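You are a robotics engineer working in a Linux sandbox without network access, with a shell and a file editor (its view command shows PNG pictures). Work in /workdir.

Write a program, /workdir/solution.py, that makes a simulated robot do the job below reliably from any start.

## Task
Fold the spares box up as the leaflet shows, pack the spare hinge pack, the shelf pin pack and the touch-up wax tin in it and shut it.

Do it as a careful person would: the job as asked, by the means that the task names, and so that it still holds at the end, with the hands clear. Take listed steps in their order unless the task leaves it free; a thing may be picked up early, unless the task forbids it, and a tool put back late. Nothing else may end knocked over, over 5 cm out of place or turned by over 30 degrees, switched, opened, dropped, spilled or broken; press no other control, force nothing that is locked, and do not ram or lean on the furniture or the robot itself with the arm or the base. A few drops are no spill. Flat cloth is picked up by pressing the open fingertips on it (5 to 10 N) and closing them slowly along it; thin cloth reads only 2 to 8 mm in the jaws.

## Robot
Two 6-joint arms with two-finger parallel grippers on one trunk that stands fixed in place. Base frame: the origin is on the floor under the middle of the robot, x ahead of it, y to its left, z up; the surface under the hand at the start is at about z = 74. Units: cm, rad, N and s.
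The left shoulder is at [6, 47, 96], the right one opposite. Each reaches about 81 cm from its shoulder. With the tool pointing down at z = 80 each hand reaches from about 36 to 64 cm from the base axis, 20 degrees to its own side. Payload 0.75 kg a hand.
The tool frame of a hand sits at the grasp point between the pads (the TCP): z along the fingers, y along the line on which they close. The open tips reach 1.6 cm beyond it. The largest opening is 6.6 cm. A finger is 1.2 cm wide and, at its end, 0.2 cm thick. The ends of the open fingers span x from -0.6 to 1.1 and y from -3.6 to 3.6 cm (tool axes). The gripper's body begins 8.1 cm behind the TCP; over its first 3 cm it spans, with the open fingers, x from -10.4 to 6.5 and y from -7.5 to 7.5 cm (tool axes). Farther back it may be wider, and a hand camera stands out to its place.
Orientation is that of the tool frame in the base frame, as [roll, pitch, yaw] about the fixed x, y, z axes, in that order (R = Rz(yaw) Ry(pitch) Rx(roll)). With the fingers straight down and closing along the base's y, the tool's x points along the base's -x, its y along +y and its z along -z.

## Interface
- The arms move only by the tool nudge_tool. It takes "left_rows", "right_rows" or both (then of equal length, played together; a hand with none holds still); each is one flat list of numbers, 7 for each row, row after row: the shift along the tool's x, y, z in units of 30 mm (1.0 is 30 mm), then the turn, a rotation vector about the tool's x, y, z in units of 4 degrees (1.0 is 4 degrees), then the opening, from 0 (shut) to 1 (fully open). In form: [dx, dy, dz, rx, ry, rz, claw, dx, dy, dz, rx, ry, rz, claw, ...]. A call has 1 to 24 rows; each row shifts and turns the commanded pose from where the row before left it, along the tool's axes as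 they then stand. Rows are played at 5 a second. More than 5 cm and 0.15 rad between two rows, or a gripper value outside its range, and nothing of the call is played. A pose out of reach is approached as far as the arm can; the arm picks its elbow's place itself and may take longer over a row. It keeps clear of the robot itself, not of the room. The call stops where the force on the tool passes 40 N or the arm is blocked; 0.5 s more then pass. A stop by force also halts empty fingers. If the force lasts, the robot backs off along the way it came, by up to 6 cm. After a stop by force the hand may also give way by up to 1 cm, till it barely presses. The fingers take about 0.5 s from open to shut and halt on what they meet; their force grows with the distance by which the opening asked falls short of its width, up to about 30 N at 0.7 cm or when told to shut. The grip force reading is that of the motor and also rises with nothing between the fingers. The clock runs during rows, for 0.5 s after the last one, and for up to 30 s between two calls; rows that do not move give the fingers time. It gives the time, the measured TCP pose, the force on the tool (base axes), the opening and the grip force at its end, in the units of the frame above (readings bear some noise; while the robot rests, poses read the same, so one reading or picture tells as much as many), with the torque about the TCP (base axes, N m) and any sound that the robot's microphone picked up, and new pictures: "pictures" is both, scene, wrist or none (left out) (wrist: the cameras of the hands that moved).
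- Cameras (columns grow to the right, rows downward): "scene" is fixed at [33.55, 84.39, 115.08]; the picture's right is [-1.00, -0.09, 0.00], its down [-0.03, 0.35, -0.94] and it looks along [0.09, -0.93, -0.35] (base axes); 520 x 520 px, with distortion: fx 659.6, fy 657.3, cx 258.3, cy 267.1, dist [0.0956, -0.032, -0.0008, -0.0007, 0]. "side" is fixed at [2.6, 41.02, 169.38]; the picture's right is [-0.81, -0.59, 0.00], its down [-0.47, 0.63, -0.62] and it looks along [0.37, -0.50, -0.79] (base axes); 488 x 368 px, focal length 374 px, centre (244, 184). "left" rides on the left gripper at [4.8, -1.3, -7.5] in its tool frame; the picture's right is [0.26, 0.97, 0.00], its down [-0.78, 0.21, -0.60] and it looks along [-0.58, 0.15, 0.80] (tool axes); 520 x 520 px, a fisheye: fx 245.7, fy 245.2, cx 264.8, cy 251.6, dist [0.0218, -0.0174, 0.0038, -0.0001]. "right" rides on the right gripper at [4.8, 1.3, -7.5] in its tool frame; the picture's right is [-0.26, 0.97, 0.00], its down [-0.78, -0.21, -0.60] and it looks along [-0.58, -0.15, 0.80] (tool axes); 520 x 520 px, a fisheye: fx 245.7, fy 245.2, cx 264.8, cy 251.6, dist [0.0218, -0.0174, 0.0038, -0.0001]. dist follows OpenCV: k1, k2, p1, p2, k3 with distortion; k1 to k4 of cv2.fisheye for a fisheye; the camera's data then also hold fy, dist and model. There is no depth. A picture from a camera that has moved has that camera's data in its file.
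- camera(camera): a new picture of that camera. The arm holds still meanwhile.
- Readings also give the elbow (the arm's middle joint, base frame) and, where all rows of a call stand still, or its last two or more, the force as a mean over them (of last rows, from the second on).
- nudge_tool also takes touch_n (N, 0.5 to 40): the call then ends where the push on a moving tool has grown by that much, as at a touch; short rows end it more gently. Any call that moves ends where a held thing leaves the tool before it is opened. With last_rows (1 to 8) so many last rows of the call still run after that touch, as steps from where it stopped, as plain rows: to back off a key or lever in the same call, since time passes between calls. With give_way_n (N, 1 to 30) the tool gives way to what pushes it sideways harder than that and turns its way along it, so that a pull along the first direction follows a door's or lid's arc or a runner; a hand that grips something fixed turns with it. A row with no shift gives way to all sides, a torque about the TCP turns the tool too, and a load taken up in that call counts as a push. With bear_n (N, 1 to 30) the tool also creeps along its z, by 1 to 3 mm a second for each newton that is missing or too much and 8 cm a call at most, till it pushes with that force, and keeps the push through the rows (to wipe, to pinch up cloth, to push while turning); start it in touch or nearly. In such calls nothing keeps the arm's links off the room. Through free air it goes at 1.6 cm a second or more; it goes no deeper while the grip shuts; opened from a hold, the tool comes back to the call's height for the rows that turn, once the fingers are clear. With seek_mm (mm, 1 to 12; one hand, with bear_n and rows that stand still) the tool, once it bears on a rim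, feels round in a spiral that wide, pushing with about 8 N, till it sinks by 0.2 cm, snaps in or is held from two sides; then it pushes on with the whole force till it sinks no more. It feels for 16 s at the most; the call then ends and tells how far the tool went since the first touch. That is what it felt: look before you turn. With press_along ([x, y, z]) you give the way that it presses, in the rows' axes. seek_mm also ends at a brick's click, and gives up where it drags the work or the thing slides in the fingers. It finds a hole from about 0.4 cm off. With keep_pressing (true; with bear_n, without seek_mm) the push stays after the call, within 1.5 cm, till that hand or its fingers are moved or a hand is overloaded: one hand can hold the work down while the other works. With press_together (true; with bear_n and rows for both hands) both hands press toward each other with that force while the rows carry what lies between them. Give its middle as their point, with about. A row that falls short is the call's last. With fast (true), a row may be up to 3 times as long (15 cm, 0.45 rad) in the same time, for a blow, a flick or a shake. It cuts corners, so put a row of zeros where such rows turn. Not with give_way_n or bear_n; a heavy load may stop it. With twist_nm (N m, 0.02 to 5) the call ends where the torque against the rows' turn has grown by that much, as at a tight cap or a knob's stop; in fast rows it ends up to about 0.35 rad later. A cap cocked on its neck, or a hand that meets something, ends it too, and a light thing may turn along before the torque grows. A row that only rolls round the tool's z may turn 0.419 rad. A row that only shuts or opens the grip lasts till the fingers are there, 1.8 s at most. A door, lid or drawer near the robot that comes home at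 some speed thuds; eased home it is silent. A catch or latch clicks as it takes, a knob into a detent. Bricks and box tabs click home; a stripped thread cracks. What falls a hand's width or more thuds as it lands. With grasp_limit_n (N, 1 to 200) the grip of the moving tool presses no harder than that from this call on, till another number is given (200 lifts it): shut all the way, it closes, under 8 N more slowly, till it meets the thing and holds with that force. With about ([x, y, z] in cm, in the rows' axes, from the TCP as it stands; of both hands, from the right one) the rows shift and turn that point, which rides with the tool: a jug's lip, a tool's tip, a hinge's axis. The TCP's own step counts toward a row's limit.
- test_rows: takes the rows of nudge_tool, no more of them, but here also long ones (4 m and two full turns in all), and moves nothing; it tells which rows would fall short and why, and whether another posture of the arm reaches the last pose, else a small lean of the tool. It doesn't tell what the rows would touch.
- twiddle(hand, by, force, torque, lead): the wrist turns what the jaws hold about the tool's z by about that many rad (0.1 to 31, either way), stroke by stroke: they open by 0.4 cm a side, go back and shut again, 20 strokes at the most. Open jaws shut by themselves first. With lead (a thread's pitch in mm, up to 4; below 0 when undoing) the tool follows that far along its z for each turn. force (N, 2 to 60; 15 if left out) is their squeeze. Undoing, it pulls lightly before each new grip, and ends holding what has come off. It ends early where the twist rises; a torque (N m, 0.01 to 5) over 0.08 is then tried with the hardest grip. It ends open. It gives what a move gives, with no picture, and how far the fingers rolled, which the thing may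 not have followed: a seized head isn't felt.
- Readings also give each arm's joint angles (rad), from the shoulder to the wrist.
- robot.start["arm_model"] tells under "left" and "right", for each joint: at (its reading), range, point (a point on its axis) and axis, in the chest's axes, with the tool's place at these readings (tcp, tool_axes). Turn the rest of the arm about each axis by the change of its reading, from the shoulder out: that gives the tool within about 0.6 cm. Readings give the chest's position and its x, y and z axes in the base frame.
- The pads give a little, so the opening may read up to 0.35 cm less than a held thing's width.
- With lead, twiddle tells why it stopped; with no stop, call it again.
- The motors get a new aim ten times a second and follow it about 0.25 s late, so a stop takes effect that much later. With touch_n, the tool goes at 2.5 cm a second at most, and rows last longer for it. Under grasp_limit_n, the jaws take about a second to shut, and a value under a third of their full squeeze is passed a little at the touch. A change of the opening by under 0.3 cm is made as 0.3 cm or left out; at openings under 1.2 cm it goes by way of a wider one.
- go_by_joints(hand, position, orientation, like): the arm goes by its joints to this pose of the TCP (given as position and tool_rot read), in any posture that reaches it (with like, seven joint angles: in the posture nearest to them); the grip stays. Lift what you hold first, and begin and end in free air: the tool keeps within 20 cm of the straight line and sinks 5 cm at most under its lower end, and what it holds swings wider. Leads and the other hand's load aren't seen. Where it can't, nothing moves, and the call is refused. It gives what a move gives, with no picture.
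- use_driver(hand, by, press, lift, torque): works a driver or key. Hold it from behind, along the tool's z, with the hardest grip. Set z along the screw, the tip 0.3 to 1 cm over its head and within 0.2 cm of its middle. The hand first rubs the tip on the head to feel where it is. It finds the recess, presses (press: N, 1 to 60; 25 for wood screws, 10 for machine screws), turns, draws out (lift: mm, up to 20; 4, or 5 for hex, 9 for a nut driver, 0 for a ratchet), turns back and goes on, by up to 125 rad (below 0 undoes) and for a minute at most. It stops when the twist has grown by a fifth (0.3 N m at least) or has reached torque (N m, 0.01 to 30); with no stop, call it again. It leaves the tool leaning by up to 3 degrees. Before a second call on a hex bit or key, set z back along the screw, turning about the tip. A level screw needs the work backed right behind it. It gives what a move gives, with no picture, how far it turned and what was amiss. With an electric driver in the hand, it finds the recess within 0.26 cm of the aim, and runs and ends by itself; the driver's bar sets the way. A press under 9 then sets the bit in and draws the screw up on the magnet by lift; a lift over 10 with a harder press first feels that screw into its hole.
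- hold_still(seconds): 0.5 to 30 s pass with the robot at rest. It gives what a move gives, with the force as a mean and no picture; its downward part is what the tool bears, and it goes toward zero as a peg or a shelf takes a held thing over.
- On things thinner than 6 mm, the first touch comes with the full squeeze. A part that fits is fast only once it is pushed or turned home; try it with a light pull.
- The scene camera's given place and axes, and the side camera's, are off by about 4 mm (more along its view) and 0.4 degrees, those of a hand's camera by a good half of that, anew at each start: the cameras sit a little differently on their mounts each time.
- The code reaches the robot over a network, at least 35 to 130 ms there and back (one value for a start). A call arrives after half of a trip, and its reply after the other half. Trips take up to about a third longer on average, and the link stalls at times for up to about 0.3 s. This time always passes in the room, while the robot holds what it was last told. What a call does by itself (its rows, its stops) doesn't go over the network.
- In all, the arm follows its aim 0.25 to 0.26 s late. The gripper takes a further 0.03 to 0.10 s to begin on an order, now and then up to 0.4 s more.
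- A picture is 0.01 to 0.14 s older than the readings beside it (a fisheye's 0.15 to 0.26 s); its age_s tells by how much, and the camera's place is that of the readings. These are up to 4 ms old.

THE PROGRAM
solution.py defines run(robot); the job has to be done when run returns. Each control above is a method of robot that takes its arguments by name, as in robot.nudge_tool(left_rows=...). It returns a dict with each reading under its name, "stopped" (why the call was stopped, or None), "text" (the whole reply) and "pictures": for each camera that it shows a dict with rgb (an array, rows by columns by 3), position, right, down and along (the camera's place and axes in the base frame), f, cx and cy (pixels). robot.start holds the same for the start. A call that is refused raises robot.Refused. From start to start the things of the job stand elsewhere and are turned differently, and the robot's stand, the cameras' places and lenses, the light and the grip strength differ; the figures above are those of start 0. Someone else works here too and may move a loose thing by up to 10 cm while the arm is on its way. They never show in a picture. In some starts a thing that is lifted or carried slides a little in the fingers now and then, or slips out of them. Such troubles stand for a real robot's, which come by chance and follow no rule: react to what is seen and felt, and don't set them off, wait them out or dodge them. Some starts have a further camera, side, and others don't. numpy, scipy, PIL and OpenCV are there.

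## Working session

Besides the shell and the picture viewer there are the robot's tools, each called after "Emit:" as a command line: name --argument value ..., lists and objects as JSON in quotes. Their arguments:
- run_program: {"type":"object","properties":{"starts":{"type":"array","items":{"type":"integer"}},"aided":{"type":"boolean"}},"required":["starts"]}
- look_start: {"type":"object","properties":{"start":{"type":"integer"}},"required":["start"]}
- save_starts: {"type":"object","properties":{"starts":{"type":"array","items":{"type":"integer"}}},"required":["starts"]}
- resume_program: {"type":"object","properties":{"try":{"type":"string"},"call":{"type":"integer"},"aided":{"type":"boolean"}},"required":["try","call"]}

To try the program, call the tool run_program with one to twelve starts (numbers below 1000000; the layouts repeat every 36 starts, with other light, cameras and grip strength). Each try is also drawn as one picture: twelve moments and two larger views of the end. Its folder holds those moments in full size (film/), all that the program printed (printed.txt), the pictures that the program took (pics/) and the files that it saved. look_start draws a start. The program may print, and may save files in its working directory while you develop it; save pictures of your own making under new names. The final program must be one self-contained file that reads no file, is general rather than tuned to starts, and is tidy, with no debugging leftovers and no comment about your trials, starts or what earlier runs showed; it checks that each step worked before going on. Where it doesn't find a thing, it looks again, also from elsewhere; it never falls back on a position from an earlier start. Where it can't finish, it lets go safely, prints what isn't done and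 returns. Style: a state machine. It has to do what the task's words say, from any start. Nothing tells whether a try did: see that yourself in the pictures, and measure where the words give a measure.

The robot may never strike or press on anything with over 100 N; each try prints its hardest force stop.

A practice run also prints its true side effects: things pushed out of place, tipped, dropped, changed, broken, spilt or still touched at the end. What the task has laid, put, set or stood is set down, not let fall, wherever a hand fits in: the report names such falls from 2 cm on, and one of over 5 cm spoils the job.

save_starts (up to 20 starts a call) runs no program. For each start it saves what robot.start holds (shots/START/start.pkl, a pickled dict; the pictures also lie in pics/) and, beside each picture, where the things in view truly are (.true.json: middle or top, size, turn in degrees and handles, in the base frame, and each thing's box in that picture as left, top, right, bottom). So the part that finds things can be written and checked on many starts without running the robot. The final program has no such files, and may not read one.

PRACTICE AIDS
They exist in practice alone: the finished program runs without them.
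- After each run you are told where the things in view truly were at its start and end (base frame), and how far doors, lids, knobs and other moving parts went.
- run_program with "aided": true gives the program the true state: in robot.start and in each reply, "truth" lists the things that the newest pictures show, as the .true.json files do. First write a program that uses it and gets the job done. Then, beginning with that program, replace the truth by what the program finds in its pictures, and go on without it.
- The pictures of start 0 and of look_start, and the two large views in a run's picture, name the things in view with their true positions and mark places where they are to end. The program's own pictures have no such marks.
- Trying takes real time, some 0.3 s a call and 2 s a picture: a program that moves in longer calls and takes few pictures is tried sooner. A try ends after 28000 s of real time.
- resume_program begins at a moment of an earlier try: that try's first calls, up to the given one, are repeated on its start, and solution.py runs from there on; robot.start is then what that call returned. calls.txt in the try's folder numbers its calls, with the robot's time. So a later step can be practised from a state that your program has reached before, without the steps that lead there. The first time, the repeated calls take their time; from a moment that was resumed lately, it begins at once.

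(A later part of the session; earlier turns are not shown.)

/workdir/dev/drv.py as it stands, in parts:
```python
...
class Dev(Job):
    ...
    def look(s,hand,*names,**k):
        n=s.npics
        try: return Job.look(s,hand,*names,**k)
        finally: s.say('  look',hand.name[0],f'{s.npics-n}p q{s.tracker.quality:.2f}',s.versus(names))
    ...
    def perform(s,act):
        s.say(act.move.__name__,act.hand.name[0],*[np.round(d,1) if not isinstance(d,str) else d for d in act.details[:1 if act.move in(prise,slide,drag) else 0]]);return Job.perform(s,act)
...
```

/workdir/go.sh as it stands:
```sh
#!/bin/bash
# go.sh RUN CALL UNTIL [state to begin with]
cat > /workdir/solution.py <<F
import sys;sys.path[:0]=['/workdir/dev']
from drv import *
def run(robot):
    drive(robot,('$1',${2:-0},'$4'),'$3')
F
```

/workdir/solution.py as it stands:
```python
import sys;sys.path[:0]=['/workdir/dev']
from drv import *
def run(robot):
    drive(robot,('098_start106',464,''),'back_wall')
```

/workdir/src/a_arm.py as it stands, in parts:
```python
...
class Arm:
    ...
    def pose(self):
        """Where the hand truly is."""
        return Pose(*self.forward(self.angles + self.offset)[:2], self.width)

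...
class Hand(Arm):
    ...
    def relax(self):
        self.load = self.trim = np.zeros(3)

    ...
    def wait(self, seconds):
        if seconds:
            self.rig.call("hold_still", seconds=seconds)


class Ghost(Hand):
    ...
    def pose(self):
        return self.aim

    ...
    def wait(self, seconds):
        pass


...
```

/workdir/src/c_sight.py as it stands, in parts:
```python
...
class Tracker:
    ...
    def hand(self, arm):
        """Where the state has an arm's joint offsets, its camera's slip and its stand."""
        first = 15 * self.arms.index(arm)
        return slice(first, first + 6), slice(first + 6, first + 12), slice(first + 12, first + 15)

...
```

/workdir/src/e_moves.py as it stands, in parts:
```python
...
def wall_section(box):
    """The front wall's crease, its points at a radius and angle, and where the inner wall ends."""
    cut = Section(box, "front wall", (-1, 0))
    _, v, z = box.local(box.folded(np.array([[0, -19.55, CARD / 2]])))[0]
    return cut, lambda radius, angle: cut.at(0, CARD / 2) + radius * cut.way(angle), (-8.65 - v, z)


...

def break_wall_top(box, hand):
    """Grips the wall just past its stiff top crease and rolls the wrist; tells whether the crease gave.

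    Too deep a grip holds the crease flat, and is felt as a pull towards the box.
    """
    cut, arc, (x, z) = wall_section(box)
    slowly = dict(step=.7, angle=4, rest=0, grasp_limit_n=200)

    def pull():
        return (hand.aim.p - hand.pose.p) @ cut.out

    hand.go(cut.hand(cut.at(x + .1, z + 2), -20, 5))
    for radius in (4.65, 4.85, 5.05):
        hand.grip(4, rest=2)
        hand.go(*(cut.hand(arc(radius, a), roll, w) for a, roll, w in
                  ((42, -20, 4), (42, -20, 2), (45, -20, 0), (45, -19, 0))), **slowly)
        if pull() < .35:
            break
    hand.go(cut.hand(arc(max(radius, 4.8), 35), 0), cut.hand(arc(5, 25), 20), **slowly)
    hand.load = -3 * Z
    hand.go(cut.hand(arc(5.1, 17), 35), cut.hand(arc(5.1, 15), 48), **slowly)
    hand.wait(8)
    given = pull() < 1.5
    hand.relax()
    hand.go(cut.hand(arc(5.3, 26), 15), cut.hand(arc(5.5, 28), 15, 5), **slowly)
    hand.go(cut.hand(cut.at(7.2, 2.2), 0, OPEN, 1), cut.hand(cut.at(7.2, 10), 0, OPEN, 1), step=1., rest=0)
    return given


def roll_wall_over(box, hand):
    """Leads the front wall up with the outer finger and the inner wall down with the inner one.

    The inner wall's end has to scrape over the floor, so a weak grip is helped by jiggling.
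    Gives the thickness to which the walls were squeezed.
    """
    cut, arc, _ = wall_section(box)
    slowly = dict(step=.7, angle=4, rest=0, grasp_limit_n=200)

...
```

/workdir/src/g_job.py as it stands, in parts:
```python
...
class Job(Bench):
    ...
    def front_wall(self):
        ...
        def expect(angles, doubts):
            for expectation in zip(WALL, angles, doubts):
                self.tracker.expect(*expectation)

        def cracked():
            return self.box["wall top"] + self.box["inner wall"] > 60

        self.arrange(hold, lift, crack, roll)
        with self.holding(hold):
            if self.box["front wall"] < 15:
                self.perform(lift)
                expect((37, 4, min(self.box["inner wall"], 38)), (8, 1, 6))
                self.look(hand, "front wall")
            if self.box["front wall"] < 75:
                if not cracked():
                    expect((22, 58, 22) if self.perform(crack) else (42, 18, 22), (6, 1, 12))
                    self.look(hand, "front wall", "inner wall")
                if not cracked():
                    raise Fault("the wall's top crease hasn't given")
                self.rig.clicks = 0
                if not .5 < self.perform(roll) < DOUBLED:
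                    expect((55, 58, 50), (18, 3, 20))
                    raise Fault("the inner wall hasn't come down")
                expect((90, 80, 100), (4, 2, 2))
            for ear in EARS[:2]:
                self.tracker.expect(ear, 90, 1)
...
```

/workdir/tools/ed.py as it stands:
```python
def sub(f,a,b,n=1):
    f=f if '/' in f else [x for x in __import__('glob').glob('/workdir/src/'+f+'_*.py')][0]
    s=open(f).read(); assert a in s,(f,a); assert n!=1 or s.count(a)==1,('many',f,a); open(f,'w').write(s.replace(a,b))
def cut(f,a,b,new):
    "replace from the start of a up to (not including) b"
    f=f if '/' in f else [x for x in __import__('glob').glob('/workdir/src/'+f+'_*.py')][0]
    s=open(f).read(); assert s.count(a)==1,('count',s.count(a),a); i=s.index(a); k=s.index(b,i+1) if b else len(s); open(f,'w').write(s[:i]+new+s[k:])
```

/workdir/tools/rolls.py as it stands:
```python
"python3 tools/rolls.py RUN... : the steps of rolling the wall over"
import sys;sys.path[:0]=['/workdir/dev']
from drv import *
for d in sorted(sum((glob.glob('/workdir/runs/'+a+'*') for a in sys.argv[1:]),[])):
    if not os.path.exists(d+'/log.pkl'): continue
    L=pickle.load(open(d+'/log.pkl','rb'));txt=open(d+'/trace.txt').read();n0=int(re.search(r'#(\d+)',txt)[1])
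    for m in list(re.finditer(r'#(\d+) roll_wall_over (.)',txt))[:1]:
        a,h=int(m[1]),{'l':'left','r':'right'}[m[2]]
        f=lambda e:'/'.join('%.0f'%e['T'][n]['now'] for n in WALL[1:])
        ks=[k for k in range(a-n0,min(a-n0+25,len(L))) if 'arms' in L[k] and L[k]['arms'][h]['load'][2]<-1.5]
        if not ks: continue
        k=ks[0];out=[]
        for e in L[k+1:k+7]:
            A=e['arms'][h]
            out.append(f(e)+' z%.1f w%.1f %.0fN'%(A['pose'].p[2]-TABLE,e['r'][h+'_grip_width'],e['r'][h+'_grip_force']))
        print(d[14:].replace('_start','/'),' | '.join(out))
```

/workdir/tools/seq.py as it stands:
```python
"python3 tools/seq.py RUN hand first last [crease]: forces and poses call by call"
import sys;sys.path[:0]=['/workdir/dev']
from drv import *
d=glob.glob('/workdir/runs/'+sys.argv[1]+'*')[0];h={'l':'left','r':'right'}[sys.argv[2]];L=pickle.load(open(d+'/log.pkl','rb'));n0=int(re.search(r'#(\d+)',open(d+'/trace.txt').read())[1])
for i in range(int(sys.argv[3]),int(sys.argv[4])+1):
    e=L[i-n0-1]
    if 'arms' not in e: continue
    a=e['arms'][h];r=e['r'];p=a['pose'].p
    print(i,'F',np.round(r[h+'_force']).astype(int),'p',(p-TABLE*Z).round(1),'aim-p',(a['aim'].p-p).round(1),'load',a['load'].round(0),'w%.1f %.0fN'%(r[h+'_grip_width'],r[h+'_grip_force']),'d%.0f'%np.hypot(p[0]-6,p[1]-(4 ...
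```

```bash
cd /workdir; python3 tools/seq.py 102_start106 r 487 498 "front wall" "wall top" "inner wall" | cut -c1-140;  python3 tools/seq.py 102_start106 l 490 498 | cut -c1-140; ls runs/102_start106/film
```

```text
487 F [2 2 3] p [ 40.9 -19.2   9.7] aim-p [ 0.  -0.3  0.5] load [0. 0. 0.] w5.0 0N d45 37 3 23 
488 F [3 2 2] p [ 41.  -19.1   9.7] aim-p [ 0.  -0.3  0.5] load [0. 0. 0.] w5.0 0N d45 37 3 23 
490 F [0 0 3] p [ 41.  -19.1   9.7] aim-p [ 0.  -0.3  0.5] load [0. 0. 0.] w5.0 0N d45 37 3 23 
491 F [-2  0  3] p [ 40.9 -19.1   9.6] aim-p [ 0.  -0.3  0.6] load [0. 0. 0.] w4.0 0N d45 37 3 23 
492 F [-8 -4  7] p [ 40.7 -14.6   3.5] aim-p [ 0.  -1.  -0.1] load [0. 0. 0.] w0.4 33N d47 58 4 20 
493 F [-2 -1  3] p [ 41.  -15.2   3.2] aim-p [-0.3 -0.5  0.2] load [0. 0. 0.] w4.0 0N d47 38 3 20 
494 F [-6 -1  0] p [ 40.7 -14.7   3.8] aim-p [ 0.1 -1.1 -0.3] load [0. 0. 0.] w0.3 33N d47 59 3 18 
495 F [-3 -1 -1] p [ 40.7 -14.6   3.9] aim-p [ 0.  -1.2 -0.3] load [0. 0. 0.] w4.0 0N d47 44 2 18 
496 F [-8 -4  4] p [ 40.8 -15.2   3.9] aim-p [-0.  -0.7 -0.2] load [0. 0. 0.] w0.4 33N d47 55 9 15 
497 F [ 9 10 -2] p [ 41.1 -17.4   2. ] aim-p [0. 0. 0.] load [0. 0. 0.] w0.2 33N d46 18 85 12 stopped in row 10 
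498 F [ 3  3 -3] p [ 41.2 -17.3   2.1] aim-p [-0.1 -0.2 -0.1] load [0. 0. 0.] w2.2 0N d46 20 54 24 
490 F [-1  2 13] p [39.8 -0.4  0.4] aim-p [-0.1 -0.   0.2] load [ -0.  -0. -18.] w0.0 25N d58 
491 F [-1  1 13] p [39.8 -0.4  0.4] aim-p [-0.1 -0.   0.2] load [ -0.  -0. -18.] w0.0 26N d58 
492 F [-1  2 12] p [39.8 -0.4  0.4] aim-p [-0.1 -0.   0.2] load [ -0.  -0. -18.] w0.0 26N d58 
493 F [-1  2 14] p [39.8 -0.4  0.4] aim-p [-0.1 -0.   0.2] load [ -0.  -0. -18.] w0.0 26N d58 
494 F [-2  0 13] p [39.7 -0.4  0.4] aim-p [-0.   0.1  0.2] load [ -0.  -0. -18.] w0.0 26N d58 
495 F [-2  1 13] p [39.8 -0.4  0.4] aim-p [-0.1 -0.   0.2] load [ -0.  -0. -18.] w0.0 25N d58 
496 F [-2  1 12] p [39.8 -0.4  0.4] aim-p [-0.1 -0.   0.2] load [ -0.  -0. -18.] w0.0 26N d58 
497 F [-1  2  0] p [39.8 -0.4  0.4] aim-p [-0.1 -0.   0.2] load [ -0.  -0. -18.] w0.0 1N d58 stopped in row 10 
498 F [-2  2  0] p [39.8 -0.3  0.4] aim-p [-0.1 -0.   0.2] load [ -0.  -0. -18.] w0.0 0N d58 
00_0s.png
01_41s.png
02_86s.png
03_129s.png
04_190s.png
05_266s.png
06_332s.png
07_481s.png
08_668s.png
09_837s.png
10_993s.png
11_1151s.png
```

```bash
cd /workdir; PYTHONPATH=tools python3 - <<'EOF'
from ed import *
cut('e','def break_wall_top(box, hand):','def roll_wall_over','''def break_wall_top(box, hand):
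    """Grips the wall just past its stiff top crease and rolls the wrist; tells whether the crease gave."""
    cut, arc, (x, z) = wall_section(box)
    slowly = dict(step=.7, angle=4, rest=0, grasp_limit_n=200)
    hand.go(cut.hand(cut.at(x + .1, z + 2), -20, 5))
    hand.go(*(cut.hand(arc(4.8, a), roll, w) for a, roll, w in
              ((43, -20, 4), (44, -20, 2), (48, -20, 0), (48, -19, 0))), **slowly)
    hand.go(cut.hand(arc(4.9, 36), 0), cut.hand(arc(5, 25), 20), **slowly)
    hand.load = -3 * Z
    hand.go(cut.hand(arc(5.1, 17), 35), cut.hand(arc(5.1, 15), 48), **slowly)
    hand.wait(8)
    given = np.linalg.norm(hand.aim.p - hand.pose.p) < 2
    hand.relax()
    hand.go(cut.hand(arc(5.3, 26), 15), cut.hand(arc(5.5, 28), 15, 5), **slowly)
    hand.go(cut.hand(cut.at(7.2, 2.2), 0, OPEN, 1), cut.hand(cut.at(7.2, 10), 0, OPEN, 1), step=1., rest=0)
    return given


''')
EOF
ls runs/092_start54/*.pkl runs/098_start102/*front* runs/098_start96/*front* | grep front; ./go.sh 098_start106 464 back_wall
```

```text
runs/092_start54/snap_0382_front_wall.pkl
runs/098_start102/snap_0452_front_wall.pkl
runs/098_start96/snap_0489_front_wall.pkl
```

Emit:
resume_program --try "098_start106" --call 464 --aided true

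```text
start 106: the program ran to its end; ended at 1098 s after 70 calls; force stops 0; side effects: none; picture: runs/103_start106/film.png
truly, at the start (base frame, cm): spares box middle [39.0, 7.9, 74.1], turned 25.0 degrees; spare hinge pack middle [36.0, -34.0, 75.2], turned 92.0 degrees; spares box inside top [38.9, 8.0, 74.3], turned 25.0 degrees; shelf pin pack middle [45.8, -21.3, 75.1], turned -100.0 degrees; touch-up wax tin middle [48.8, 35.1, 75.2], turned -59.0 degrees; spares box back wall middle [34.2, 18.1, 74.1], turned to -0.0 degrees (shut 90.0, open 0.0); spares box right back ear middle [45.4, 23.2, 74.1], turned to 0.0 degrees (shut 90.0, open 0.0); spares box lid middle [29.7, 27.9, 74.1], turned to 0.0 degrees (shut 90.0, open 0.0); spares box right side middle [50.1, 13.0, 74.1], turned to 0.0 degrees (shut 90.0, open 0.0); spares box right lid wing middle [39.7, 33.0, 74.1], turned to 0.0 degrees (shut 90.0, open 0.0); spares box left back ear middle [23.1, 12.9, 74.1], turned to 0.0 degrees (shut 90.0, open 0.0); spares box left front ear middle [32.5, -7.5, 74.1], turned to -0.0 degrees (shut 90.0, open 0.0); spares box left side middle [27.8, 2.7, 74.1], turned to 0.0 degrees (shut 90.0, open 0.0); spares box left lid wing middle [19.3, 23.5, 74.1], turned to 0.0 degrees (shut 90.0, open 0.0); spares box front wall middle [43.7, -2.4, 74.1], turned to -0.0 degrees (shut 90.0, open 0.0); spares box wall top middle [45.0, -5.1, 74.1], turned to -0.0 degrees (shut 90.0, open 0.0)
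truly, at the end (base frame, cm): spares box middle [39.9, -3.4, 74.1], turned 4.0 degrees; spare hinge pack middle [29.5, -47.9, 75.2], turned 95.0 degrees; spares box inside top [39.9, -3.3, 74.3], turned 4.0 degrees; shelf pin pack middle [44.3, -48.1, 75.1], turned -100.0 degrees; touch-up wax tin middle [48.8, 35.1, 75.2], turned -59.0 degrees; spares box left back ear middle [32.6, 4.6, 76.8], turned to 85.3 degrees (shut 90.0, open 0.0); spares box right back ear middle [46.1, 5.5, 76.8], turned to 86.0 degrees (shut 90.0, open 0.0); spares box back wall middle [39.1, 7.8, 74.2], turned to 0.0 degrees (shut 90.0, open 0.0); spares box left side middle [30.3, -4.1, 76.8], turned to 90.0 degrees (shut 90.0, open 0.0); spares box right side middle [49.6, -2.8, 76.8], turned to 89.6 degrees (shut 90.0, open 0.0); spares box wall top middle [40.5, -11.8, 79.5], turned to 80.7 degrees (shut 90.0, open 0.0); spares box inner wall middle [40.5, -11.4, 77.0], turned to 98.5 degrees (shut 90.0, open 0.0); spares box front wall middle [40.6, -12.1, 76.8], turned to 89.5 degrees (shut 90.0, open 0.0); spares box left front ear middle [33.8, -12.2, 76.8], turned to 89.6 degrees (shut 90.0, open 0.0); spares box right front ear middle [47.3, -11.3, 76.8], turned to 89.6 degrees (shut 90.0, open 0.0); spares box lid middle [38.4, 18.6, 74.2], turned to -0.0 degrees (shut 90.0, open 0.0)
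truly, parts that move: spares box back wall turns from 90 (shut) to 0 (open) degrees: -0 at the start, -0 to 1.7 on the way, 0 at the end; spares box right back ear turns from 90 (shut) to 0 (open) degrees: 0 at the start, 0 to 86.3 on the way, 86 at the end; spares box lid turns from 90 (shut) to 0 (open) degrees: 0 at the start, -0.1 to 0 on the way, -0 at the end; spares box right side turns from 90 (shut) to 0 (open) degrees: 0 at the start, 0 to 90.1 on the way, 89.6 at the end; spares box right lid wing turns from 90 (shut) to 0 (open) degrees: 0 at the start, 0 to 0.2 on the way, 0.2 at the end; spares box left back ear turns from 90 (shut) to 0 (open) degrees: 0 at the start, 0 to 85.7 on the way, 85.3 at the end; spares box left front ear turns from 90 (shut) to 0 (open) degrees: -0 at the start, -0 to 90 on the way, 89.6 at the end; spares box left side turns from 90 (shut) to 0 (open) degrees: 0 at the start, 0 to 90 on the way, 90 at the end
== front_wall #464 t=957 in=23/22 ns=90/90 nfe=89/88 nbe=86/86 fs=89/88 ffe=90/89 fbe=86/86 @39.4,-4.1,3 e-0.3,-0.4,-1
#464 press l
#474 lift_front_wall r
#486   look r 1p q0.83 fw=36/36 @40.0,-3.7,4 e0.3,-0.0,-0
#486 break_wall_top r
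#502   look r 2p q0.87 fw=21/18 in=24/19 @40.0,-3.5,4 e0.2,-0.0,0
#502 roll_wall_over r
#519 lock_wall r
#534   look r 1p q0.57 fw=90/90 @40.1,-3.4,4 e0.2,-0.0,-0
END fw=90/90 top=80/81 in=100/98 ns=90/90 nfe=90/90 nbe=86/85 fs=89/90 ffe=90/90 fbe=86/86 @40.1,-3.4,4 e0.2,-0.0,-0 534 88
END 534 88 gap 180
```

```bash
cd /workdir; ./go.sh 092_start54 382 back_wall
```

```text
(no output)
```

Emit:
resume_program --try "092_start54" --call 382 --aided true

```text
start 54: the program ran to its end; ended at 967 s after 79 calls; force stops 0; side effects: none; picture: runs/104_start54/film.png
truly, at the start (base frame, cm): spares box middle [36.7, -9.2, 74.1], turned 9.0 degrees; spare hinge pack middle [49.9, -36.2, 75.2], turned -118.0 degrees; spares box inside top [36.6, -9.0, 74.3], turned 9.0 degrees; shelf pin pack middle [30.2, -35.1, 75.1], turned 154.0 degrees; touch-up wax tin middle [39.2, 42.9, 75.2], turned -127.0 degrees; spares box back wall middle [35.0, 2.0, 74.1], turned to -0.0 degrees (shut 90.0, open 0.0); spares box lid middle [33.4, 12.7, 74.1], turned to 0.0 degrees (shut 90.0, open 0.0); spares box right lid wing middle [44.4, 14.7, 74.1], turned to 0.0 degrees (shut 90.0, open 0.0); spares box right back ear middle [47.1, 3.8, 74.1], turned to 0.0 degrees (shut 90.0, open 0.0); spares box left lid wing middle [22.2, 11.4, 74.1], turned to 0.0 degrees (shut 90.0, open 0.0); spares box left back ear middle [22.8, 0.1, 74.1], turned to 0.0 degrees (shut 90.0, open 0.0); spares box inner wall middle [39.3, -26.2, 74.1], turned to -0.0 degrees (shut 90.0, open 0.0); spares box lid flap middle [31.8, 22.9, 74.1], turned to 0.0 degrees (shut 90.0, open 0.0); spares box wall top middle [38.8, -23.3, 74.1], turned to -0.0 degrees (shut 90.0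, open 0.0); spares box right side middle [48.9, -7.3, 74.1], turned to 0.0 degrees (shut 90.0, open 0.0); spares box left side middle [24.5, -11.0, 74.1], turned to 0.0 degrees (shut 90.0, open 0.0)
truly, at the end (base frame, cm): spares box middle [38.6, -3.9, 74.1], turned 1.0 degrees; spare hinge pack middle [49.9, -36.2, 75.2], turned -118.0 degrees; spares box inside top [38.6, -3.7, 74.3], turned 1.0 degrees; shelf pin pack middle [30.2, -35.1, 75.1], turned 154.0 degrees; touch-up wax tin middle [39.2, 42.9, 75.2], turned -127.0 degrees; spares box left side middle [29.0, -4.0, 76.8], turned to 89.6 degrees (shut 90.0, open 0.0); spares box left back ear middle [31.8, 4.5, 76.8], turned to 87.9 degrees (shut 90.0, open 0.0); spares box left front ear middle [32.0, -12.3, 76.8], turned to 89.6 degrees (shut 90.0, open 0.0); spares box wall top middle [38.7, -12.2, 79.5], turned to 81.3 degrees (shut 90.0, open 0.0); spares box back wall middle [38.5, 7.4, 74.2], turned to 0.0 degrees (shut 90.0, open 0.0); spares box inner wall middle [38.7, -11.9, 76.9], turned to 97.9 degrees (shut 90.0, open 0.0); spares box front wall middle [38.7, -12.6, 76.8], turned to 89.5 degrees (shut 90.0, open 0.0); spares box right back ear middle [45.3, 4.8, 76.8], turned to 84.9 degrees (shut 90.0, open 0.0); spares box right side middle [48.3, -3.8, 76.8], turned to 89.4 degrees (shut 90.0, open 0.0); spares box right front ear middle [45.5, -12.1, 76.8], turned to 89.6 degrees (shut 90.0, open 0.0); spares box left lid wing middle [27.1, 18.4, 74.2], turned to 0.1 degrees (shut 90.0, open 0.0)
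truly, parts that move: spares box back wall turns from 90 (shut) to 0 (open) degrees: -0 at the start, -0.1 to 1.4 on the way, 0 at the end; spares box lid turns from 90 (shut) to 0 (open) degrees: 0 at the start, -0.2 to 0.1 on the way, -0 at the end; spares box right lid wing turns from 90 (shut) to 0 (open) degrees: 0 at the start, 0 to 0.1 on the way, 0.1 at the end; spares box right back ear turns from 90 (shut) to 0 (open) degrees: 0 at the start, -27.9 to 142.8 on the way, 84.9 at the end; spares box left lid wing turns from 90 (shut) to 0 (open) degrees: 0 at the start, 0 to 0.1 on the way, 0.1 at the end; spares box left back ear turns from 90 (shut) to 0 (open) degrees: 0 at the start, -64.8 to 147.4 on the way, 87.9 at the end; spares box inner wall turns from 90 (shut) to 0 (open) degrees: -0 at the start, -0 to 109.7 on the way, 97.9 at the end; spares box lid flap turns from 90 (shut) to 0 (open) degrees: 0 at the start, 0 to 0 on the way, 0 at the end
== front_wall #382 t=810 top=0/2 ns=90/90 nfe=87/86 nbe=87/88 ffe=87/85 fbe=85/85 @38.2,-2.7,-0 e-0.4,-0.2,-0
#382 slide r [38.2 -4.   0. ]
#394   look r 1p q0.80  @38.2,-3.8,1 e-0.3,-0.0,-0
#394 press l
#403 lift_front_wall r
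#415   look r 1p q0.83 fw=35/35 @38.2,-3.9,0 e-0.4,-0.1,0
#415 break_wall_top r
#427   look r 1p q0.72 fw=20/21 in=28/29 @38.2,-3.9,0 e-0.4,-0.1,-1
#427 roll_wall_over r
#442 lock_wall r
#461   look r 2p q0.86 fw=90/90 @38.2,-4.0,1 e-0.4,-0.1,-0
END fw=90/90 top=80/81 in=100/98 ns=90/90 nfe=90/90 nbe=88/88 fs=90/89 ffe=90/90 fbe=85/85 @38.2,-4.0,1 e-0.4,-0.1,-0 461 70
END 461 70 gap 180
```

```bash
cd /workdir; python3 tools/cracks.py 103 104; python3 tools/rolls.py 102 103 104
```

```text
103/106 u0.3 59/3/18 [-0.  -0.9 -0.1] w0.3 | 70/25/18 [-0.1 -2.8 -1.9] w0.8 | 10/107/24 [-0.4  0.  -0.1] w0.3 | 18/65/19 [ 0.  -0.3  0.5] w6.6
104/54 u-0.4 43/14/23 [-0.2  0.7  0. ] w0.4 | 23/78/16 [-0.2  0.4 -0.1] w0.3 | 11/96/38 [-0.2  0.2 -0.1] w0.3 | 21/57/29 [-0.   0.2  0.2] w6.5
102/106 97/48 z2.8 w2.9 2N | 98/59 z1.0 w2.9 2N | 91/71 z0.9 w2.4 15N | 70/105 z1.0 w1.3 17N | 71/110 z1.0 w0.8 26N | 70/109 z1.0 w2.5 0N
103/106 98/49 z2.4 w3.0 3N | 98/58 z0.6 w3.0 3N | 94/67 z0.5 w2.5 21N | 71/109 z0.5 w0.8 23N | 71/109 z0.5 w0.8 28N | 70/109 z0.5 w2.5 0N
104/54 88/62 z2.4 w2.9 0N | 92/66 z0.7 w2.9 1N | 88/76 z0.7 w2.3 9N | 69/110 z0.7 w1.0 18N | 70/110 z0.6 w0.8 26N | 79/100 z0.7 w2.5 0N
```

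```bash
cd /workdir; PYTHONPATH=tools python3 - <<'EOF'
from ed import *
sub('e','''def break_wall_top(box, hand):
    """Grips the wall just past its stiff top crease and rolls the wrist; tells whether the crease gave."""
''','''def break_wall_top(box, hand, radius=4.8):
    """Grips the wall just past its stiff top crease and rolls the wrist; tells whether the crease gave."""
''')
sub('e','''    hand.go(*(cut.hand(arc(4.8, a), roll, w) for a, roll, w in''','''    hand.go(*(cut.hand(arc(radius, a), roll, w) for a, roll, w in''')
sub('e','''cut.hand(arc(4.9, 36), 0)''','''cut.hand(arc(max(radius, 4.9), 36), 0)''')
sub('g','''                if not cracked():
                    expect((22, 58, 22) if self.perform(crack) else (42, 18, 22), (6, 1, 12))
                    self.look(hand, "front wall", "inner wall")
''','''                for act in (crack, Act(break_wall_top, hand, 5.05)):
                    if not cracked():
                        expect((22, 58, 22) if self.perform(act) else (42, 18, 22), (6, 1, 12))
                        self.look(hand, "front wall", "inner wall")
''')
EOF
./go.sh 0 0 none; cat tools/judge.py
```

```text
"python3 tools/judge.py RUN: faults and end state of dev runs"
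import sys,glob,re
for d in sorted(glob.glob('/workdir/runs/'+sys.argv[1]+'*')):
    t=open(d+'/trace.txt').read();print(d[14:],'drags',t.count(' drag '),'slides',t.count(' slide '),'prises',t.count(' prise '),'folds',t.count(' fold_over '),'sweeps',t.count(' sweep_ear '),'locks',t.count(' lock_wall '))
    for l in t.split('\n'):
        if 'FAULT' in l: print('   ',re.sub(r'\(the readings.*?one|; the commanded pose is now the measured one','',l)[:230])
```

Emit:
run_program --starts '[108,109,110,111,112,113,114,115,116,117,118,119]' --aided true

```text
start 108: the program ran to its end; ended at 1949 s after 907 calls; force stops 0; side effects: none; picture: runs/105_start108/film.png
truly, at the start (base frame, cm): spares box middle [44.1, -24.0, 74.1], turned 4.0 degrees; spare hinge pack middle [53.8, -55.8, 75.2], turned -105.0 degrees; spares box inside top [44.1, -23.9, 74.3], turned 4.0 degrees; shelf pin pack middle [34.1, -53.1, 75.1], turned -107.0 degrees; touch-up wax tin middle [52.5, 31.9, 75.2], turned 135.0 degrees; spares box left lid wing middle [31.5, -2.3, 74.1], turned to 0.0 degrees (shut 90.0, open 0.0); spares box left back ear middle [31.1, -13.6, 74.1], turned to 0.0 degrees (shut 90.0, open 0.0); spares box lid middle [42.7, -2.0, 74.1], turned to 0.0 degrees (shut 90.0, open 0.0); spares box back wall middle [43.4, -12.7, 74.1], turned to -0.0 degrees (shut 90.0, open 0.0); spares box lid flap middle [42.1, 8.4, 74.1], turned to 0.0 degrees (shut 90.0, open 0.0); spares box left side middle [31.8, -24.8, 74.1], turned to 0.0 degrees (shut 90.0, open 0.0); spares box inner wall middle [45.2, -41.3, 74.1], turned to -0.0 degrees (shut 90.0, open 0.0); spares box wall top middle [45.0, -38.3, 74.1], turned to -0.0 degrees (shut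 90.0, open 0.0); spares box left front ear middle [32.5, -36.0, 74.1], turned to -0.0 degrees (shut 90.0, open 0.0); spares box right lid wing middle [53.9, -0.9, 74.1], turned to 0.0 degrees (shut 90.0, open 0.0); spares box front wall middle [44.8, -35.3, 74.1], turned to -0.0 degrees (shut 90.0, open 0.0)
truly, at the end (base frame, cm): spares box middle [38.0, -7.2, 74.1], turned -7.0 degrees; spare hinge pack middle [41.4, -7.6, 75.5], turned -97.0 degrees; spares box inside top [38.1, -7.0, 74.3], turned -7.0 degrees; shelf pin pack middle [33.7, -10.1, 75.4], turned -97.0 degrees; touch-up wax tin middle [34.7, -3.3, 75.5], turned 38.0 degrees; spares box wall top middle [37.1, -15.5, 79.5], turned to 84.0 degrees (shut 90.0, open 0.0); spares box front wall middle [37.0, -15.8, 76.8], turned to 89.5 degrees (shut 90.0, open 0.0); spares box left front ear middle [30.4, -14.7, 76.8], turned to 89.6 degrees (shut 90.0, open 0.0); spares box inner wall middle [37.1, -15.1, 76.9], turned to 95.8 degrees (shut 90.0, open 0.0); spares box lid flap middle [37.1, -14.7, 76.7], turned to 84.9 degrees (shut 90.0, open 0.0); spares box right front ear middle [43.7, -16.3, 76.8], turned to 89.6 degrees (shut 90.0, open 0.0); spares box lid middle [38.1, -6.5, 79.2], turned to 94.2 degrees (shut 90.0, open 0.0); spares box left side middle [28.5, -6.0, 76.8], turned to 89.8 degrees (shut 90.0, open 0.0); spares box left lid wing middle [29.1, -5.7, 77.1], turned to 92.4 degrees (shut 90.0, open 0.0); spares box right side middle [47.6, -8.3, 76.8], turned to 89.6 degrees (shut 90.0, open 0.0); spares box right lid wing middle [47.2, -7.8, 77.1], turned to 90.6 degrees (shut 90.0, open 0.0)
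truly, parts that move: spares box left lid wing turns from 90 (shut) to 0 (open) degrees: 0 at the start, 0 to 155.7 on the way, 92.4 at the end; spares box left back ear turns from 90 (shut) to 0 (open) degrees: 0 at the start, -62.8 to 144.8 on the way, 89.5 at the end; spares box lid turns from 90 (shut) to 0 (open) degrees: 0 at the start, -2.2 to 94.2 on the way, 94.2 at the end; spares box back wall turns from 90 (shut) to 0 (open) degrees: -0 at the start, -0.4 to 90.5 on the way, 87.7 at the end; spares box lid flap turns from 90 (shut) to 0 (open) degrees: 0 at the start, -11.9 to 123.6 on the way, 84.9 at the end; spares box left side turns from 90 (shut) to 0 (open) degrees: 0 at the start, 0 to 156 on the way, 89.8 at the end; spares box inner wall turns from 90 (shut) to 0 (open) degrees: -0 at the start, -0 to 105.5 on the way, 95.8 at the end; spares box wall top turns from 90 (shut) to 0 (open) degrees: -0 at the start, -0 to 106.7 on the way, 84 at the end
END 907 133 gap -2

start 109: the program ran to its end; ended at 2197 s after 1044 calls; force stops 0; side effects: none; picture: runs/105_start109/film.png
truly, at the start (base frame, cm): spares box middle [33.0, 1.0, 74.1], turned 14.0 degrees; spare hinge pack middle [36.8, -39.1, 75.2], turned -2.0 degrees; spares box inside top [33.0, 1.2, 74.3], turned 14.0 degrees; shelf pin pack middle [39.2, -27.0, 75.1], turned 11.0 degrees; touch-up wax tin middle [54.0, 29.0, 75.2], turned 139.0 degrees; spares box back wall middle [30.3, 12.0, 74.1], turned to -0.0 degrees (shut 90.0, open 0.0); spares box right side middle [45.0, 3.9, 74.1], turned to 0.0 degrees (shut 90.0, open 0.0); spares box right back ear middle [42.3, 14.8, 74.1], turned to 0.0 degrees (shut 90.0, open 0.0); spares box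 left side middle [21.1, -1.9, 74.1], turned to 0.0 degrees (shut 90.0, open 0.0); spares box left back ear middle [18.4, 9.0, 74.1], turned to 0.0 degrees (shut 90.0, open 0.0); spares box front wall middle [35.7, -10.0, 74.1], turned to -0.0 degrees (shut 90.0, open 0.0); spares box lid middle [27.8, 22.5, 74.1], turned to 0.0 degrees (shut 90.0, open 0.0); spares box right front ear middle [47.6, -7.0, 74.1], turned to -0.0 degrees (shut 90.0, open 0.0); box leaflet middle [60.7, -1.7, 87.3], turned -88.0 degrees; spares box right lid wing middle [38.6, 25.5, 74.1], turned to 0.0 degrees (shut 90.0, open 0.0); spares box wall top middle [36.4, -12.9, 74.1], turned to -0.0 degrees (shut 90.0, open 0.0)
truly, at the end (base frame, cm): spares box middle [38.2, -5.0, 74.1], turned 1.0 degrees; spare hinge pack middle [41.7, -4.5, 75.5], turned 91.0 degrees; spares box inside top [38.2, -4.9, 74.3], turned 1.0 degrees; shelf pin pack middle [34.2, -8.6, 75.4], turned 91.0 degrees; touch-up wax tin middle [34.3, -1.5, 75.5], turned 67.0 degrees; spares box wall top middle [38.2, -13.4, 79.5], turned to 86.2 degrees (shut 90.0, open 0.0); spares box left front ear middle [31.5, -13.4, 76.8], turned to 89.6 degrees (shut 90.0, open 0.0); spares box front wall middle [38.2, -13.7, 76.8], turned to 89.5 degrees (shut 90.0, open 0.0); spares box inner wall middle [38.2, -13.0, 76.9], turned to 93.0 degrees (shut 90.0, open 0.0); spares box lid flap middle [38.2, -12.5, 76.7], turned to 85.5 degrees (shut 90.0, open 0.0); spares box right front ear middle [45.0, -13.3, 76.8], turned to 89.6 degrees (shut 90.0, open 0.0); spares box left side middle [28.5, -5.1, 76.8], turned to 90.0 degrees (shut 90.0, open 0.0); spares box left lid wing middle [29.1, -4.7, 77.1], turned to 93.8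 degrees (shut 90.0, open 0.0); spares box lid middle [38.1, -4.3, 79.2], turned to 94.3 degrees (shut 90.0, open 0.0); spares box left back ear middle [31.4, 3.3, 76.8], turned to 89.5 degrees (shut 90.0, open 0.0); spares box back wall middle [38.1, 3.7, 76.8], turned to 87.7 degrees (shut 90.0, open 0.0)
truly, parts that move: spares box back wall turns from 90 (shut) to 0 (open) degrees: -0 at the start, -0.5 to 90.5 on the way, 87.7 at the end; spares box right side turns from 90 (shut) to 0 (open) degrees: 0 at the start, 0 to 155.3 on the way, 90 at the end; spares box right back ear turns from 90 (shut) to 0 (open) degrees: 0 at the start, -59.4 to 145.8 on the way, 89.5 at the end; spares box left side turns from 90 (shut) to 0 (open) degrees: 0 at the start, 0 to 155.4 on the way, 90 at the end; spares box left back ear turns from 90 (shut) to 0 (open) degrees: 0 at the start, -60.7 to 145.9 on the way, 89.5 at the end; spares box front wall turns from 90 (shut) to 0 (open) degrees: -0 at the start, -1.2 to 89.8 on the way, 89.5 at the end; spares box lid turns from 90 (shut) to 0 (open) degrees: 0 at the start, -1.6 to 94.3 on the way, 94.3 at the end; spares box right front ear turns from 90 (shut) to 0 (open) degrees: -0 at the start, -59.4 to 139.2 on the way, 89.6 at the end
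END 1044 158 gap -2

start 110: the program ran to its end; ended at 1949 s after 894 calls; force stops 0; side effects: none; picture: runs/105_start110/film.png
truly, at the start (base frame, cm): spares box middle [32.0, -4.3, 74.1], turned -6.0 degrees; spare hinge pack middle [53.2, -35.4, 75.2], turned 42.0 degrees; spares box inside top [32.0, -4.2, 74.3], turned -6.0 degrees; shelf pin pack middle [33.8, -33.3, 75.1], turned 161.0 degrees; touch-up wax tin middle [40.3, 37.0, 75.2], turned -53.0 degrees; spares box back wall middle [33.2, 6.9, 74.1], turned to -0.0 degrees (shut 90.0, open 0.0); spares box right back ear middle [45.4, 5.5, 74.1], turned to 0.0 degrees (shut 90.0, open 0.0); spares box lid middle [34.3, 17.7, 74.1], turned to 0.0 degrees (shut 90.0, open 0.0); spares box inner wall middle [30.1, -21.5, 74.1], turned to -0.0 degrees (shut 90.0, open 0.0); spares box left back ear middle [20.9, 8.2, 74.1], turned to 0.0 degrees (shut 90.0, open 0.0); spares box right lid wing middle [45.5, 16.8, 74.1], turned to 0.0 degrees (shut 90.0, open 0.0); spares box right side middle [44.2, -5.6, 74.1], turned to 0.0 degrees (shut 90.0, open 0.0); spares box wall top middle [30.4, -18.6, 74.1], turned to -0.0 degrees (shut 90.0, open 0.0); spares box right front ear middle [43.0, -16.8, 74.1], turned to -0.0 degrees (shut 90.0, open 0.0); spares box left lid wing middle [23.1, 19.2, 74.1], turned to 0.0 degrees (shut 90.0, open 0.0); spares box left side middle [19.7, -3.0, 74.1], turned to 0.0 degrees (shut 90.0, open 0.0)
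truly, at the end (base frame, cm): spares box middle [38.0, -5.0, 74.1], turned 0.0 degrees; spare hinge pack middle [41.5, -5.0, 75.5], turned 89.0 degrees; spares box inside top [38.0, -4.8, 74.3], turned 0.0 degrees; shelf pin pack middle [34.4, -8.1, 75.4], turned -89.0 degrees; touch-up wax tin middle [34.2, -1.2, 75.5], turned -112.0 degrees; spares box wall top middle [37.9, -13.3, 79.5], turned to 84.9 degrees (shut 90.0, open 0.0); spares box left front ear middle [31.2, -13.3, 76.8], turned to 89.6 degrees (shut 90.0, open 0.0); spares box front wall middle [37.9, -13.7, 76.8], turned to 89.5 degrees (shut 90.0, open 0.0); spares box inner wall middle [37.9, -12.9, 76.9], turned to 94.3 degrees (shut 90.0, open 0.0); spares box lid flap middle [37.9, -12.5, 77.0], turned to 86.7 degrees (shut 90.0, open 0.0); spares box right front ear middle [44.7, -13.3, 76.8], turned to 89.6 degrees (shut 90.0, open 0.0); spares box left side middle [28.3, -5.0, 76.8], turned to 89.4 degrees (shut 90.0, open 0.0); spares box left lid wing middle [28.8, -4.6, 77.3], turned to 91.8 degrees (shut 90.0, open 0.0); spares box lid middle [38.0, -4.3, 79.3], turned to 93.1 degrees (shut 90.0, open 0.0); spares box left back ear middle [31.2, 3.4, 76.8], turned to 89.5 degrees (shut 90.0, open 0.0); spares box back wall middle [38.0, 3.8, 76.8], turned to 87.7 degrees (shut 90.0, open 0.0)
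truly, parts that move: spares box back wall turns from 90 (shut) to 0 (open) degrees: -0 at the start, -0.4 to 90.5 on the way, 87.7 at the end; spares box right back ear turns from 90 (shut) to 0 (open) degrees: 0 at the start, -66.7 to 145.6 on the way, 89.5 at the end; spares box lid turns from 90 (shut) to 0 (open) degrees: 0 at the start, -1.6 to 93.1 on the way, 93.1 at the end; spares box inner wall turns from 90 (shut) to 0 (open) degrees: -0 at the start, -0 to 109.4 on the way, 94.3 at the end; spares box left back ear turns from 90 (shut) to 0 (open) degrees: 0 at the start, -42.1 to 145.1 on the way, 89.5 at the end; spares box right lid wing turns from 90 (shut) to 0 (open) degrees: 0 at the start, 0 to 155.2 on the way, 92.3 at the end; spares box right side turns from 90 (shut) to 0 (open) degrees: 0 at the start, 0 to 157.4 on the way, 89.4 at the end; spares box wall top turns from 90 (shut) to 0 (open) degrees: -0 at the start, -0 to 105.4 on the way, 84.9 at the end
END 894 132 gap -2

start 111: the program ran to its end; ended at 2021 s after 967 calls; force stops 1, the hardest at 62 N; side effects: none; picture: runs/105_start111/film.png
truly, at the start (base frame, cm): spares box middle [50.4, -1.0, 74.1], turned 5.0 degrees; spare hinge pack middle [38.2, -29.8, 75.2], turned -70.0 degrees; spares box inside top [50.4, -0.8, 74.3], turned 5.0 degrees; shelf pin pack middle [32.3, -16.8, 75.1], turned 3.0 degrees; touch-up wax tin middle [31.9, 44.7, 75.2], turned -160.0 degrees; spares box left front ear middle [39.2, -13.3, 74.1], turned to -0.0 degrees (shut 90.0, open 0.0); spares box left side middle [38.2, -2.1, 74.1], turned to 0.0 degrees (shut 90.0, open 0.0); spares box front wall middle [51.4, -12.3, 74.1], turned to -0.0 degrees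 (shut 90.0, open 0.0); spares box wall top middle [51.7, -15.3, 74.1], turned to -0.0 degrees (shut 90.0, open 0.0); spares box left back ear middle [37.2, 9.1, 74.1], turned to 0.0 degrees (shut 90.0, open 0.0); spares box inner wall middle [51.9, -18.2, 74.1], turned to -0.0 degrees (shut 90.0, open 0.0); spares box left lid wing middle [37.3, 20.4, 74.1], turned to 0.0 degrees (shut 90.0, open 0.0); spares box back wall middle [49.5, 10.3, 74.1], turned to -0.0 degrees (shut 90.0, open 0.0); spares box lid middle [48.5, 21.0, 74.1], turned to 0.0 degrees (shut 90.0, open 0.0); spares box right front ear middle [63.7, -11.1, 74.1], turned to -0.0 degrees (shut 90.0, open 0.0); spares box right side middle [62.7, 0.1, 74.1], turned to 0.0 degrees (shut 90.0, open 0.0)
truly, at the end (base frame, cm): spares box middle [38.2, -8.4, 74.1], turned -5.0 degrees; spare hinge pack middle [41.8, -8.8, 75.5], turned 85.0 degrees; spares box inside top [38.2, -8.2, 74.3], turned -5.0 degrees; shelf pin pack middle [34.1, -11.1, 75.4], turned 86.0 degrees; touch-up wax tin middle [34.8, -4.3, 75.5], turned 130.0 degrees; spares box wall top middle [37.5, -16.7, 79.5], turned to 80.1 degrees (shut 90.0, open 0.0); spares box left front ear middle [30.8, -16.1, 76.8], turned to 89.6 degrees (shut 90.0, open 0.0); spares box front wall middle [37.5, -17.0, 76.8], turned to 89.6 degrees (shut 90.0, open 0.0); spares box inner wall middle [37.6, -16.3, 77.0], turned to 99.0 degrees (shut 90.0, open 0.0); spares box lid flap middle [37.6, -15.9, 76.7], turned to 85.8 degrees (shut 90.0, open 0.0); spares box right front ear middle [44.2, -17.2, 76.8], turned to 89.6 degrees (shut 90.0, open 0.0); spares box lid middle [38.3, -7.7, 79.2], turned to 94.0 degrees (shut 90.0, open 0.0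); spares box left side middle [28.6, -7.6, 76.8], turned to 89.6 degrees (shut 90.0, open 0.0); spares box left lid wing middle [29.1, -7.2, 77.1], turned to 91.8 degrees (shut 90.0, open 0.0); spares box right lid wing middle [47.4, -8.7, 77.1], turned to 91.3 degrees (shut 90.0, open 0.0); spares box right side middle [47.8, -9.2, 76.8], turned to 89.6 degrees (shut 90.0, open 0.0)
truly, parts that move: spares box left front ear turns from 90 (shut) to 0 (open) degrees: -0 at the start, -44.5 to 140.1 on the way, 89.6 at the end; spares box left side turns from 90 (shut) to 0 (open) degrees: 0 at the start, 0 to 150.8 on the way, 89.6 at the end; spares box front wall turns from 90 (shut) to 0 (open) degrees: -0 at the start, -0.4 to 90.5 on the way, 89.6 at the end; spares box wall top turns from 90 (shut) to 0 (open) degrees: -0 at the start, -0 to 101.7 on the way, 80.1 at the end; spares box left back ear turns from 90 (shut) to 0 (open) degrees: 0 at the start, -44.5 to 145 on the way, 89.5 at the end; spares box inner wall turns from 90 (shut) to 0 (open) degrees: -0 at the start, -0 to 118.1 on the way, 99 at the end; spares box left lid wing turns from 90 (shut) to 0 (open) degrees: 0 at the start, 0 to 154.6 on the way, 91.8 at the end; spares box back wall turns from 90 (shut) to 0 (open) degrees: -0 at the start, -0.6 to 90.5 on the way, 87.7 at the end
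front_wall: stopped in row 7 (right hand): the force on the tool passed its limit at 62 N (the readings are from after the stop); the commanded pose is now the measured one
END 967 140 gap -0

start 112: the program ran to its end; ended at 1994 s after 919 calls; force stops 0; side effects: none; picture: runs/105_start112/film.png
truly, at the start (base frame, cm): spares box middle [34.7, -12.6, 74.1], turned 13.0 degrees; spare hinge pack middle [55.5, -26.3, 75.2], turned -150.0 degrees; spares box inside top [34.7, -12.4, 74.3], turned 13.0 degrees; shelf pin pack middle [36.3, -41.3, 75.1], turned 8.0 degrees; touch-up wax tin middle [41.0, 42.0, 75.2], turned 34.0 degrees; spares box inner wall middle [38.6, -29.4, 74.1], turned to -0.0 degrees (shut 90.0, open 0.0); spares box wall top middle [37.9, -26.5, 74.1], turned to -0.0 degrees (shut 90.0, open 0.0); spares box right front ear middle [49.2, -20.8, 74.1], turned to -0.0 degrees (shut 90.0, open 0.0); spares box front wall middle [37.2, -23.6, 74.1], turned to -0.0 degrees (shut 90.0, open 0.0); spares box left front ear middle [25.2, -26.3, 74.1], turned to -0.0 degrees (shut 90.0, open 0.0); spares box right side middle [46.7, -9.8, 74.1], turned to 0.0 degrees (shut 90.0, open 0.0); spares box lid middle [29.8, 9.0, 74.1], turned to 0.0 degrees (shut 90.0, open 0.0); spares box back wall middle [32.2, -1.5, 74.1], turned to -0.0 degrees (shut 90.0, open 0.0); spares box left lid wing middle [18.8, 6.8, 74.1], turned to 0.0 degrees (shut 90.0, open 0.0); spares box left back ear middle [20.2, -4.3, 74.1], turned to 0.0 degrees (shut 90.0, open 0.0); spares box right lid wing middle [40.7, 11.8, 74.1], turned to 0.0 degrees (shut 90.0, open 0.0)
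truly, at the end (base frame, cm): spares box middle [38.4, -7.8, 74.1], turned -4.0 degrees; spare hinge pack middle [42.2, -7.8, 75.5], turned -93.0 degrees; spares box inside top [38.4, -7.6, 74.3], turned -4.0 degrees; shelf pin pack middle [34.3, -10.7, 75.4], turned 87.0 degrees; touch-up wax tin middle [34.8, -3.8, 75.5], turned -68.0 degrees; spares box wall top middle [37.9, -16.2, 79.5], turned to 80.3 degrees (shut 90.0, open 0.0); spares box left front ear middle [31.1, -15.7, 76.8], turned to 89.6 degrees (shut 90.0, open 0.0); spares box front wall middle [37.8, -16.5, 76.8], turned to 89.5 degrees (shut 90.0, open 0.0); spares box inner wall middle [37.9, -15.8, 77.0], turned to 98.8 degrees (shut 90.0, open 0.0); spares box lid flap middle [37.9, -15.3, 76.7], turned to 85.9 degrees (shut 90.0, open 0.0); spares box right front ear middle [44.6, -16.6, 76.8], turned to 89.6 degrees (shut 90.0, open 0.0); spares box lid middle [38.4, -7.1, 79.2], turned to 94.0 degrees (shut 90.0, open 0.0); spares box left side middle [28.8, -7.2, 76.8], turned to 89.6 degrees (shut 90.0, open 0.0); spares box left lid wing middle [29.3, -6.8, 77.1], turned to 90.3 degrees (shut 90.0, open 0.0); spares box right lid wing middle [47.5, -8.0, 77.1], turned to 92.6 degrees (shut 90.0, open 0.0); spares box right side middle [48.1, -8.4, 76.8], turned to 89.6 degrees (shut 90.0, open 0.0)
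truly, parts that move: spares box inner wall turns from 90 (shut) to 0 (open) degrees: -0 at the start, -0 to 109.5 on the way, 98.8 at the end; spares box wall top turns from 90 (shut) to 0 (open) degrees: -0 at the start, -0 to 95.2 on the way, 80.3 at the end; spares box right front ear turns from 90 (shut) to 0 (open) degrees: -0 at the start, -27.9 to 146 on the way, 89.6 at the end; spares box front wall turns from 90 (shut) to 0 (open) degrees: -0 at the start, -1.5 to 90.5 on the way, 89.5 at the end; spares box left front ear turns from 90 (shut) to 0 (open) degrees: -0 at the start, -55.2 to 144.6 on the way, 89.6 at the end; spares box right side turns from 90 (shut) to 0 (open) degrees: 0 at the start, 0 to 146.9 on the way, 89.6 at the end; spares box lid turns from 90 (shut) to 0 (open) degrees: 0 at the start, -1.8 to 94 on the way, 94 at the end; spares box back wall turns from 90 (shut) to 0 (open) degrees: -0 at the start, -0.2 to 90.5 on the way, 87.8 at the end
back_wall: no free way for the right hand to [38. 17. 83.]
END 919 133 gap -1

start 113: the program ran to its end; ended at 1871 s after 863 calls; force stops 0; side effects: none; picture: runs/105_start113/film.png
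truly, at the start (base frame, cm): spares box middle [47.3, -6.1, 74.1], turned 7.0 degrees; spare hinge pack middle [57.7, -39.7, 75.2], turned 174.0 degrees; spares box inside top [47.2, -5.9, 74.3], turned 7.0 degrees; shelf pin pack middle [34.4, -34.7, 75.1], turned 51.0 degrees; touch-up wax tin middle [41.1, 36.7, 75.2], turned -119.0 degrees; spares box left front ear middle [36.4, -18.8, 74.1], turned to -0.0 degrees (shut 90.0, open 0.0); spares box wall top middle [49.0, -20.3, 74.1], turned to -0.0 degrees (shut 90.0, open 0.0); spares box front wall middle [48.6, -17.4, 74.1], turned to -0.0 degrees (shut 90.0, open 0.0); spares box inner wall middle [49.3, -23.2, 74.1], turned to -0.0 degrees (shut 90.0, open 0.0); spares box left side middle [35.0, -7.6, 74.1], turned to 0.0 degrees (shut 90.0, open 0.0); spares box left lid wing middle [33.4, 14.8, 74.1], turned to 0.0 degrees (shut 90.0, open 0.0); spares box left back ear middle [33.7, 3.6, 74.1], turned to 0.0 degrees (shut 90.0, open 0.0); spares box lid middle [44.6, 15.9, 74.1], turned to 0.0 degrees (shut 90.0, open 0.0); spares box back wall middle [45.9, 5.1, 74.1], turned to -0.0 degrees (shut 90.0, open 0.0); spares box lid flap middle [43.4, 26.1, 74.1], turned to 0.0 degrees (shut 90.0, open 0.0); spares box right front ear middle [60.8, -15.8, 74.1], turned to -0.0 degrees (shut 90.0, open 0.0)
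truly, at the end (base frame, cm): spares box middle [39.4, -8.1, 74.1], turned -9.0 degrees; spare hinge pack middle [42.9, -8.5, 75.5], turned -99.0 degrees; spares box inside top [39.4, -7.9, 74.3], turned -9.0 degrees; shelf pin pack middle [34.8, -10.6, 75.4], turned 82.0 degrees; touch-up wax tin middle [36.2, -4.1, 75.5], turned 136.0 degrees; spares box wall top middle [38.1, -16.3, 79.5], turned to 84.0 degrees (shut 90.0, open 0.0); spares box front wall middle [38.0, -16.6, 76.8], turned to 89.5 degrees (shut 90.0, open 0.0); spares box left front ear middle [31.4, -15.2, 76.8], turned to 89.6 degrees (shut 90.0, open 0.0); spares box inner wall middle [38.1, -15.9, 76.9], turned to 95.2 degrees (shut 90.0, open 0.0); spares box lid flap middle [38.2, -15.5, 76.6], turned to 85.2 degrees (shut 90.0, open 0.0); spares box right front ear middle [44.7, -17.4, 76.8], turned to 89.6 degrees (shut 90.0, open 0.0); spares box lid middle [39.5, -7.4, 79.1], turned to 94.6 degrees (shut 90.0, open 0.0); spares box left side middle [29.8, -6.5, 76.8], turned to 89.7 degrees (shut 90.0, open 0.0); spares box left lid wing middle [30.4, -6.2, 77.0], turned to 91.2 degrees (shut 90.0, open 0.0); spares box right side middle [48.9, -9.6, 76.8], turned to 89.7 degrees (shut 90.0, open 0.0); spares box right lid wing middle [48.5, -9.1, 77.0], turned to 92.4 degrees (shut 90.0, open 0.0)
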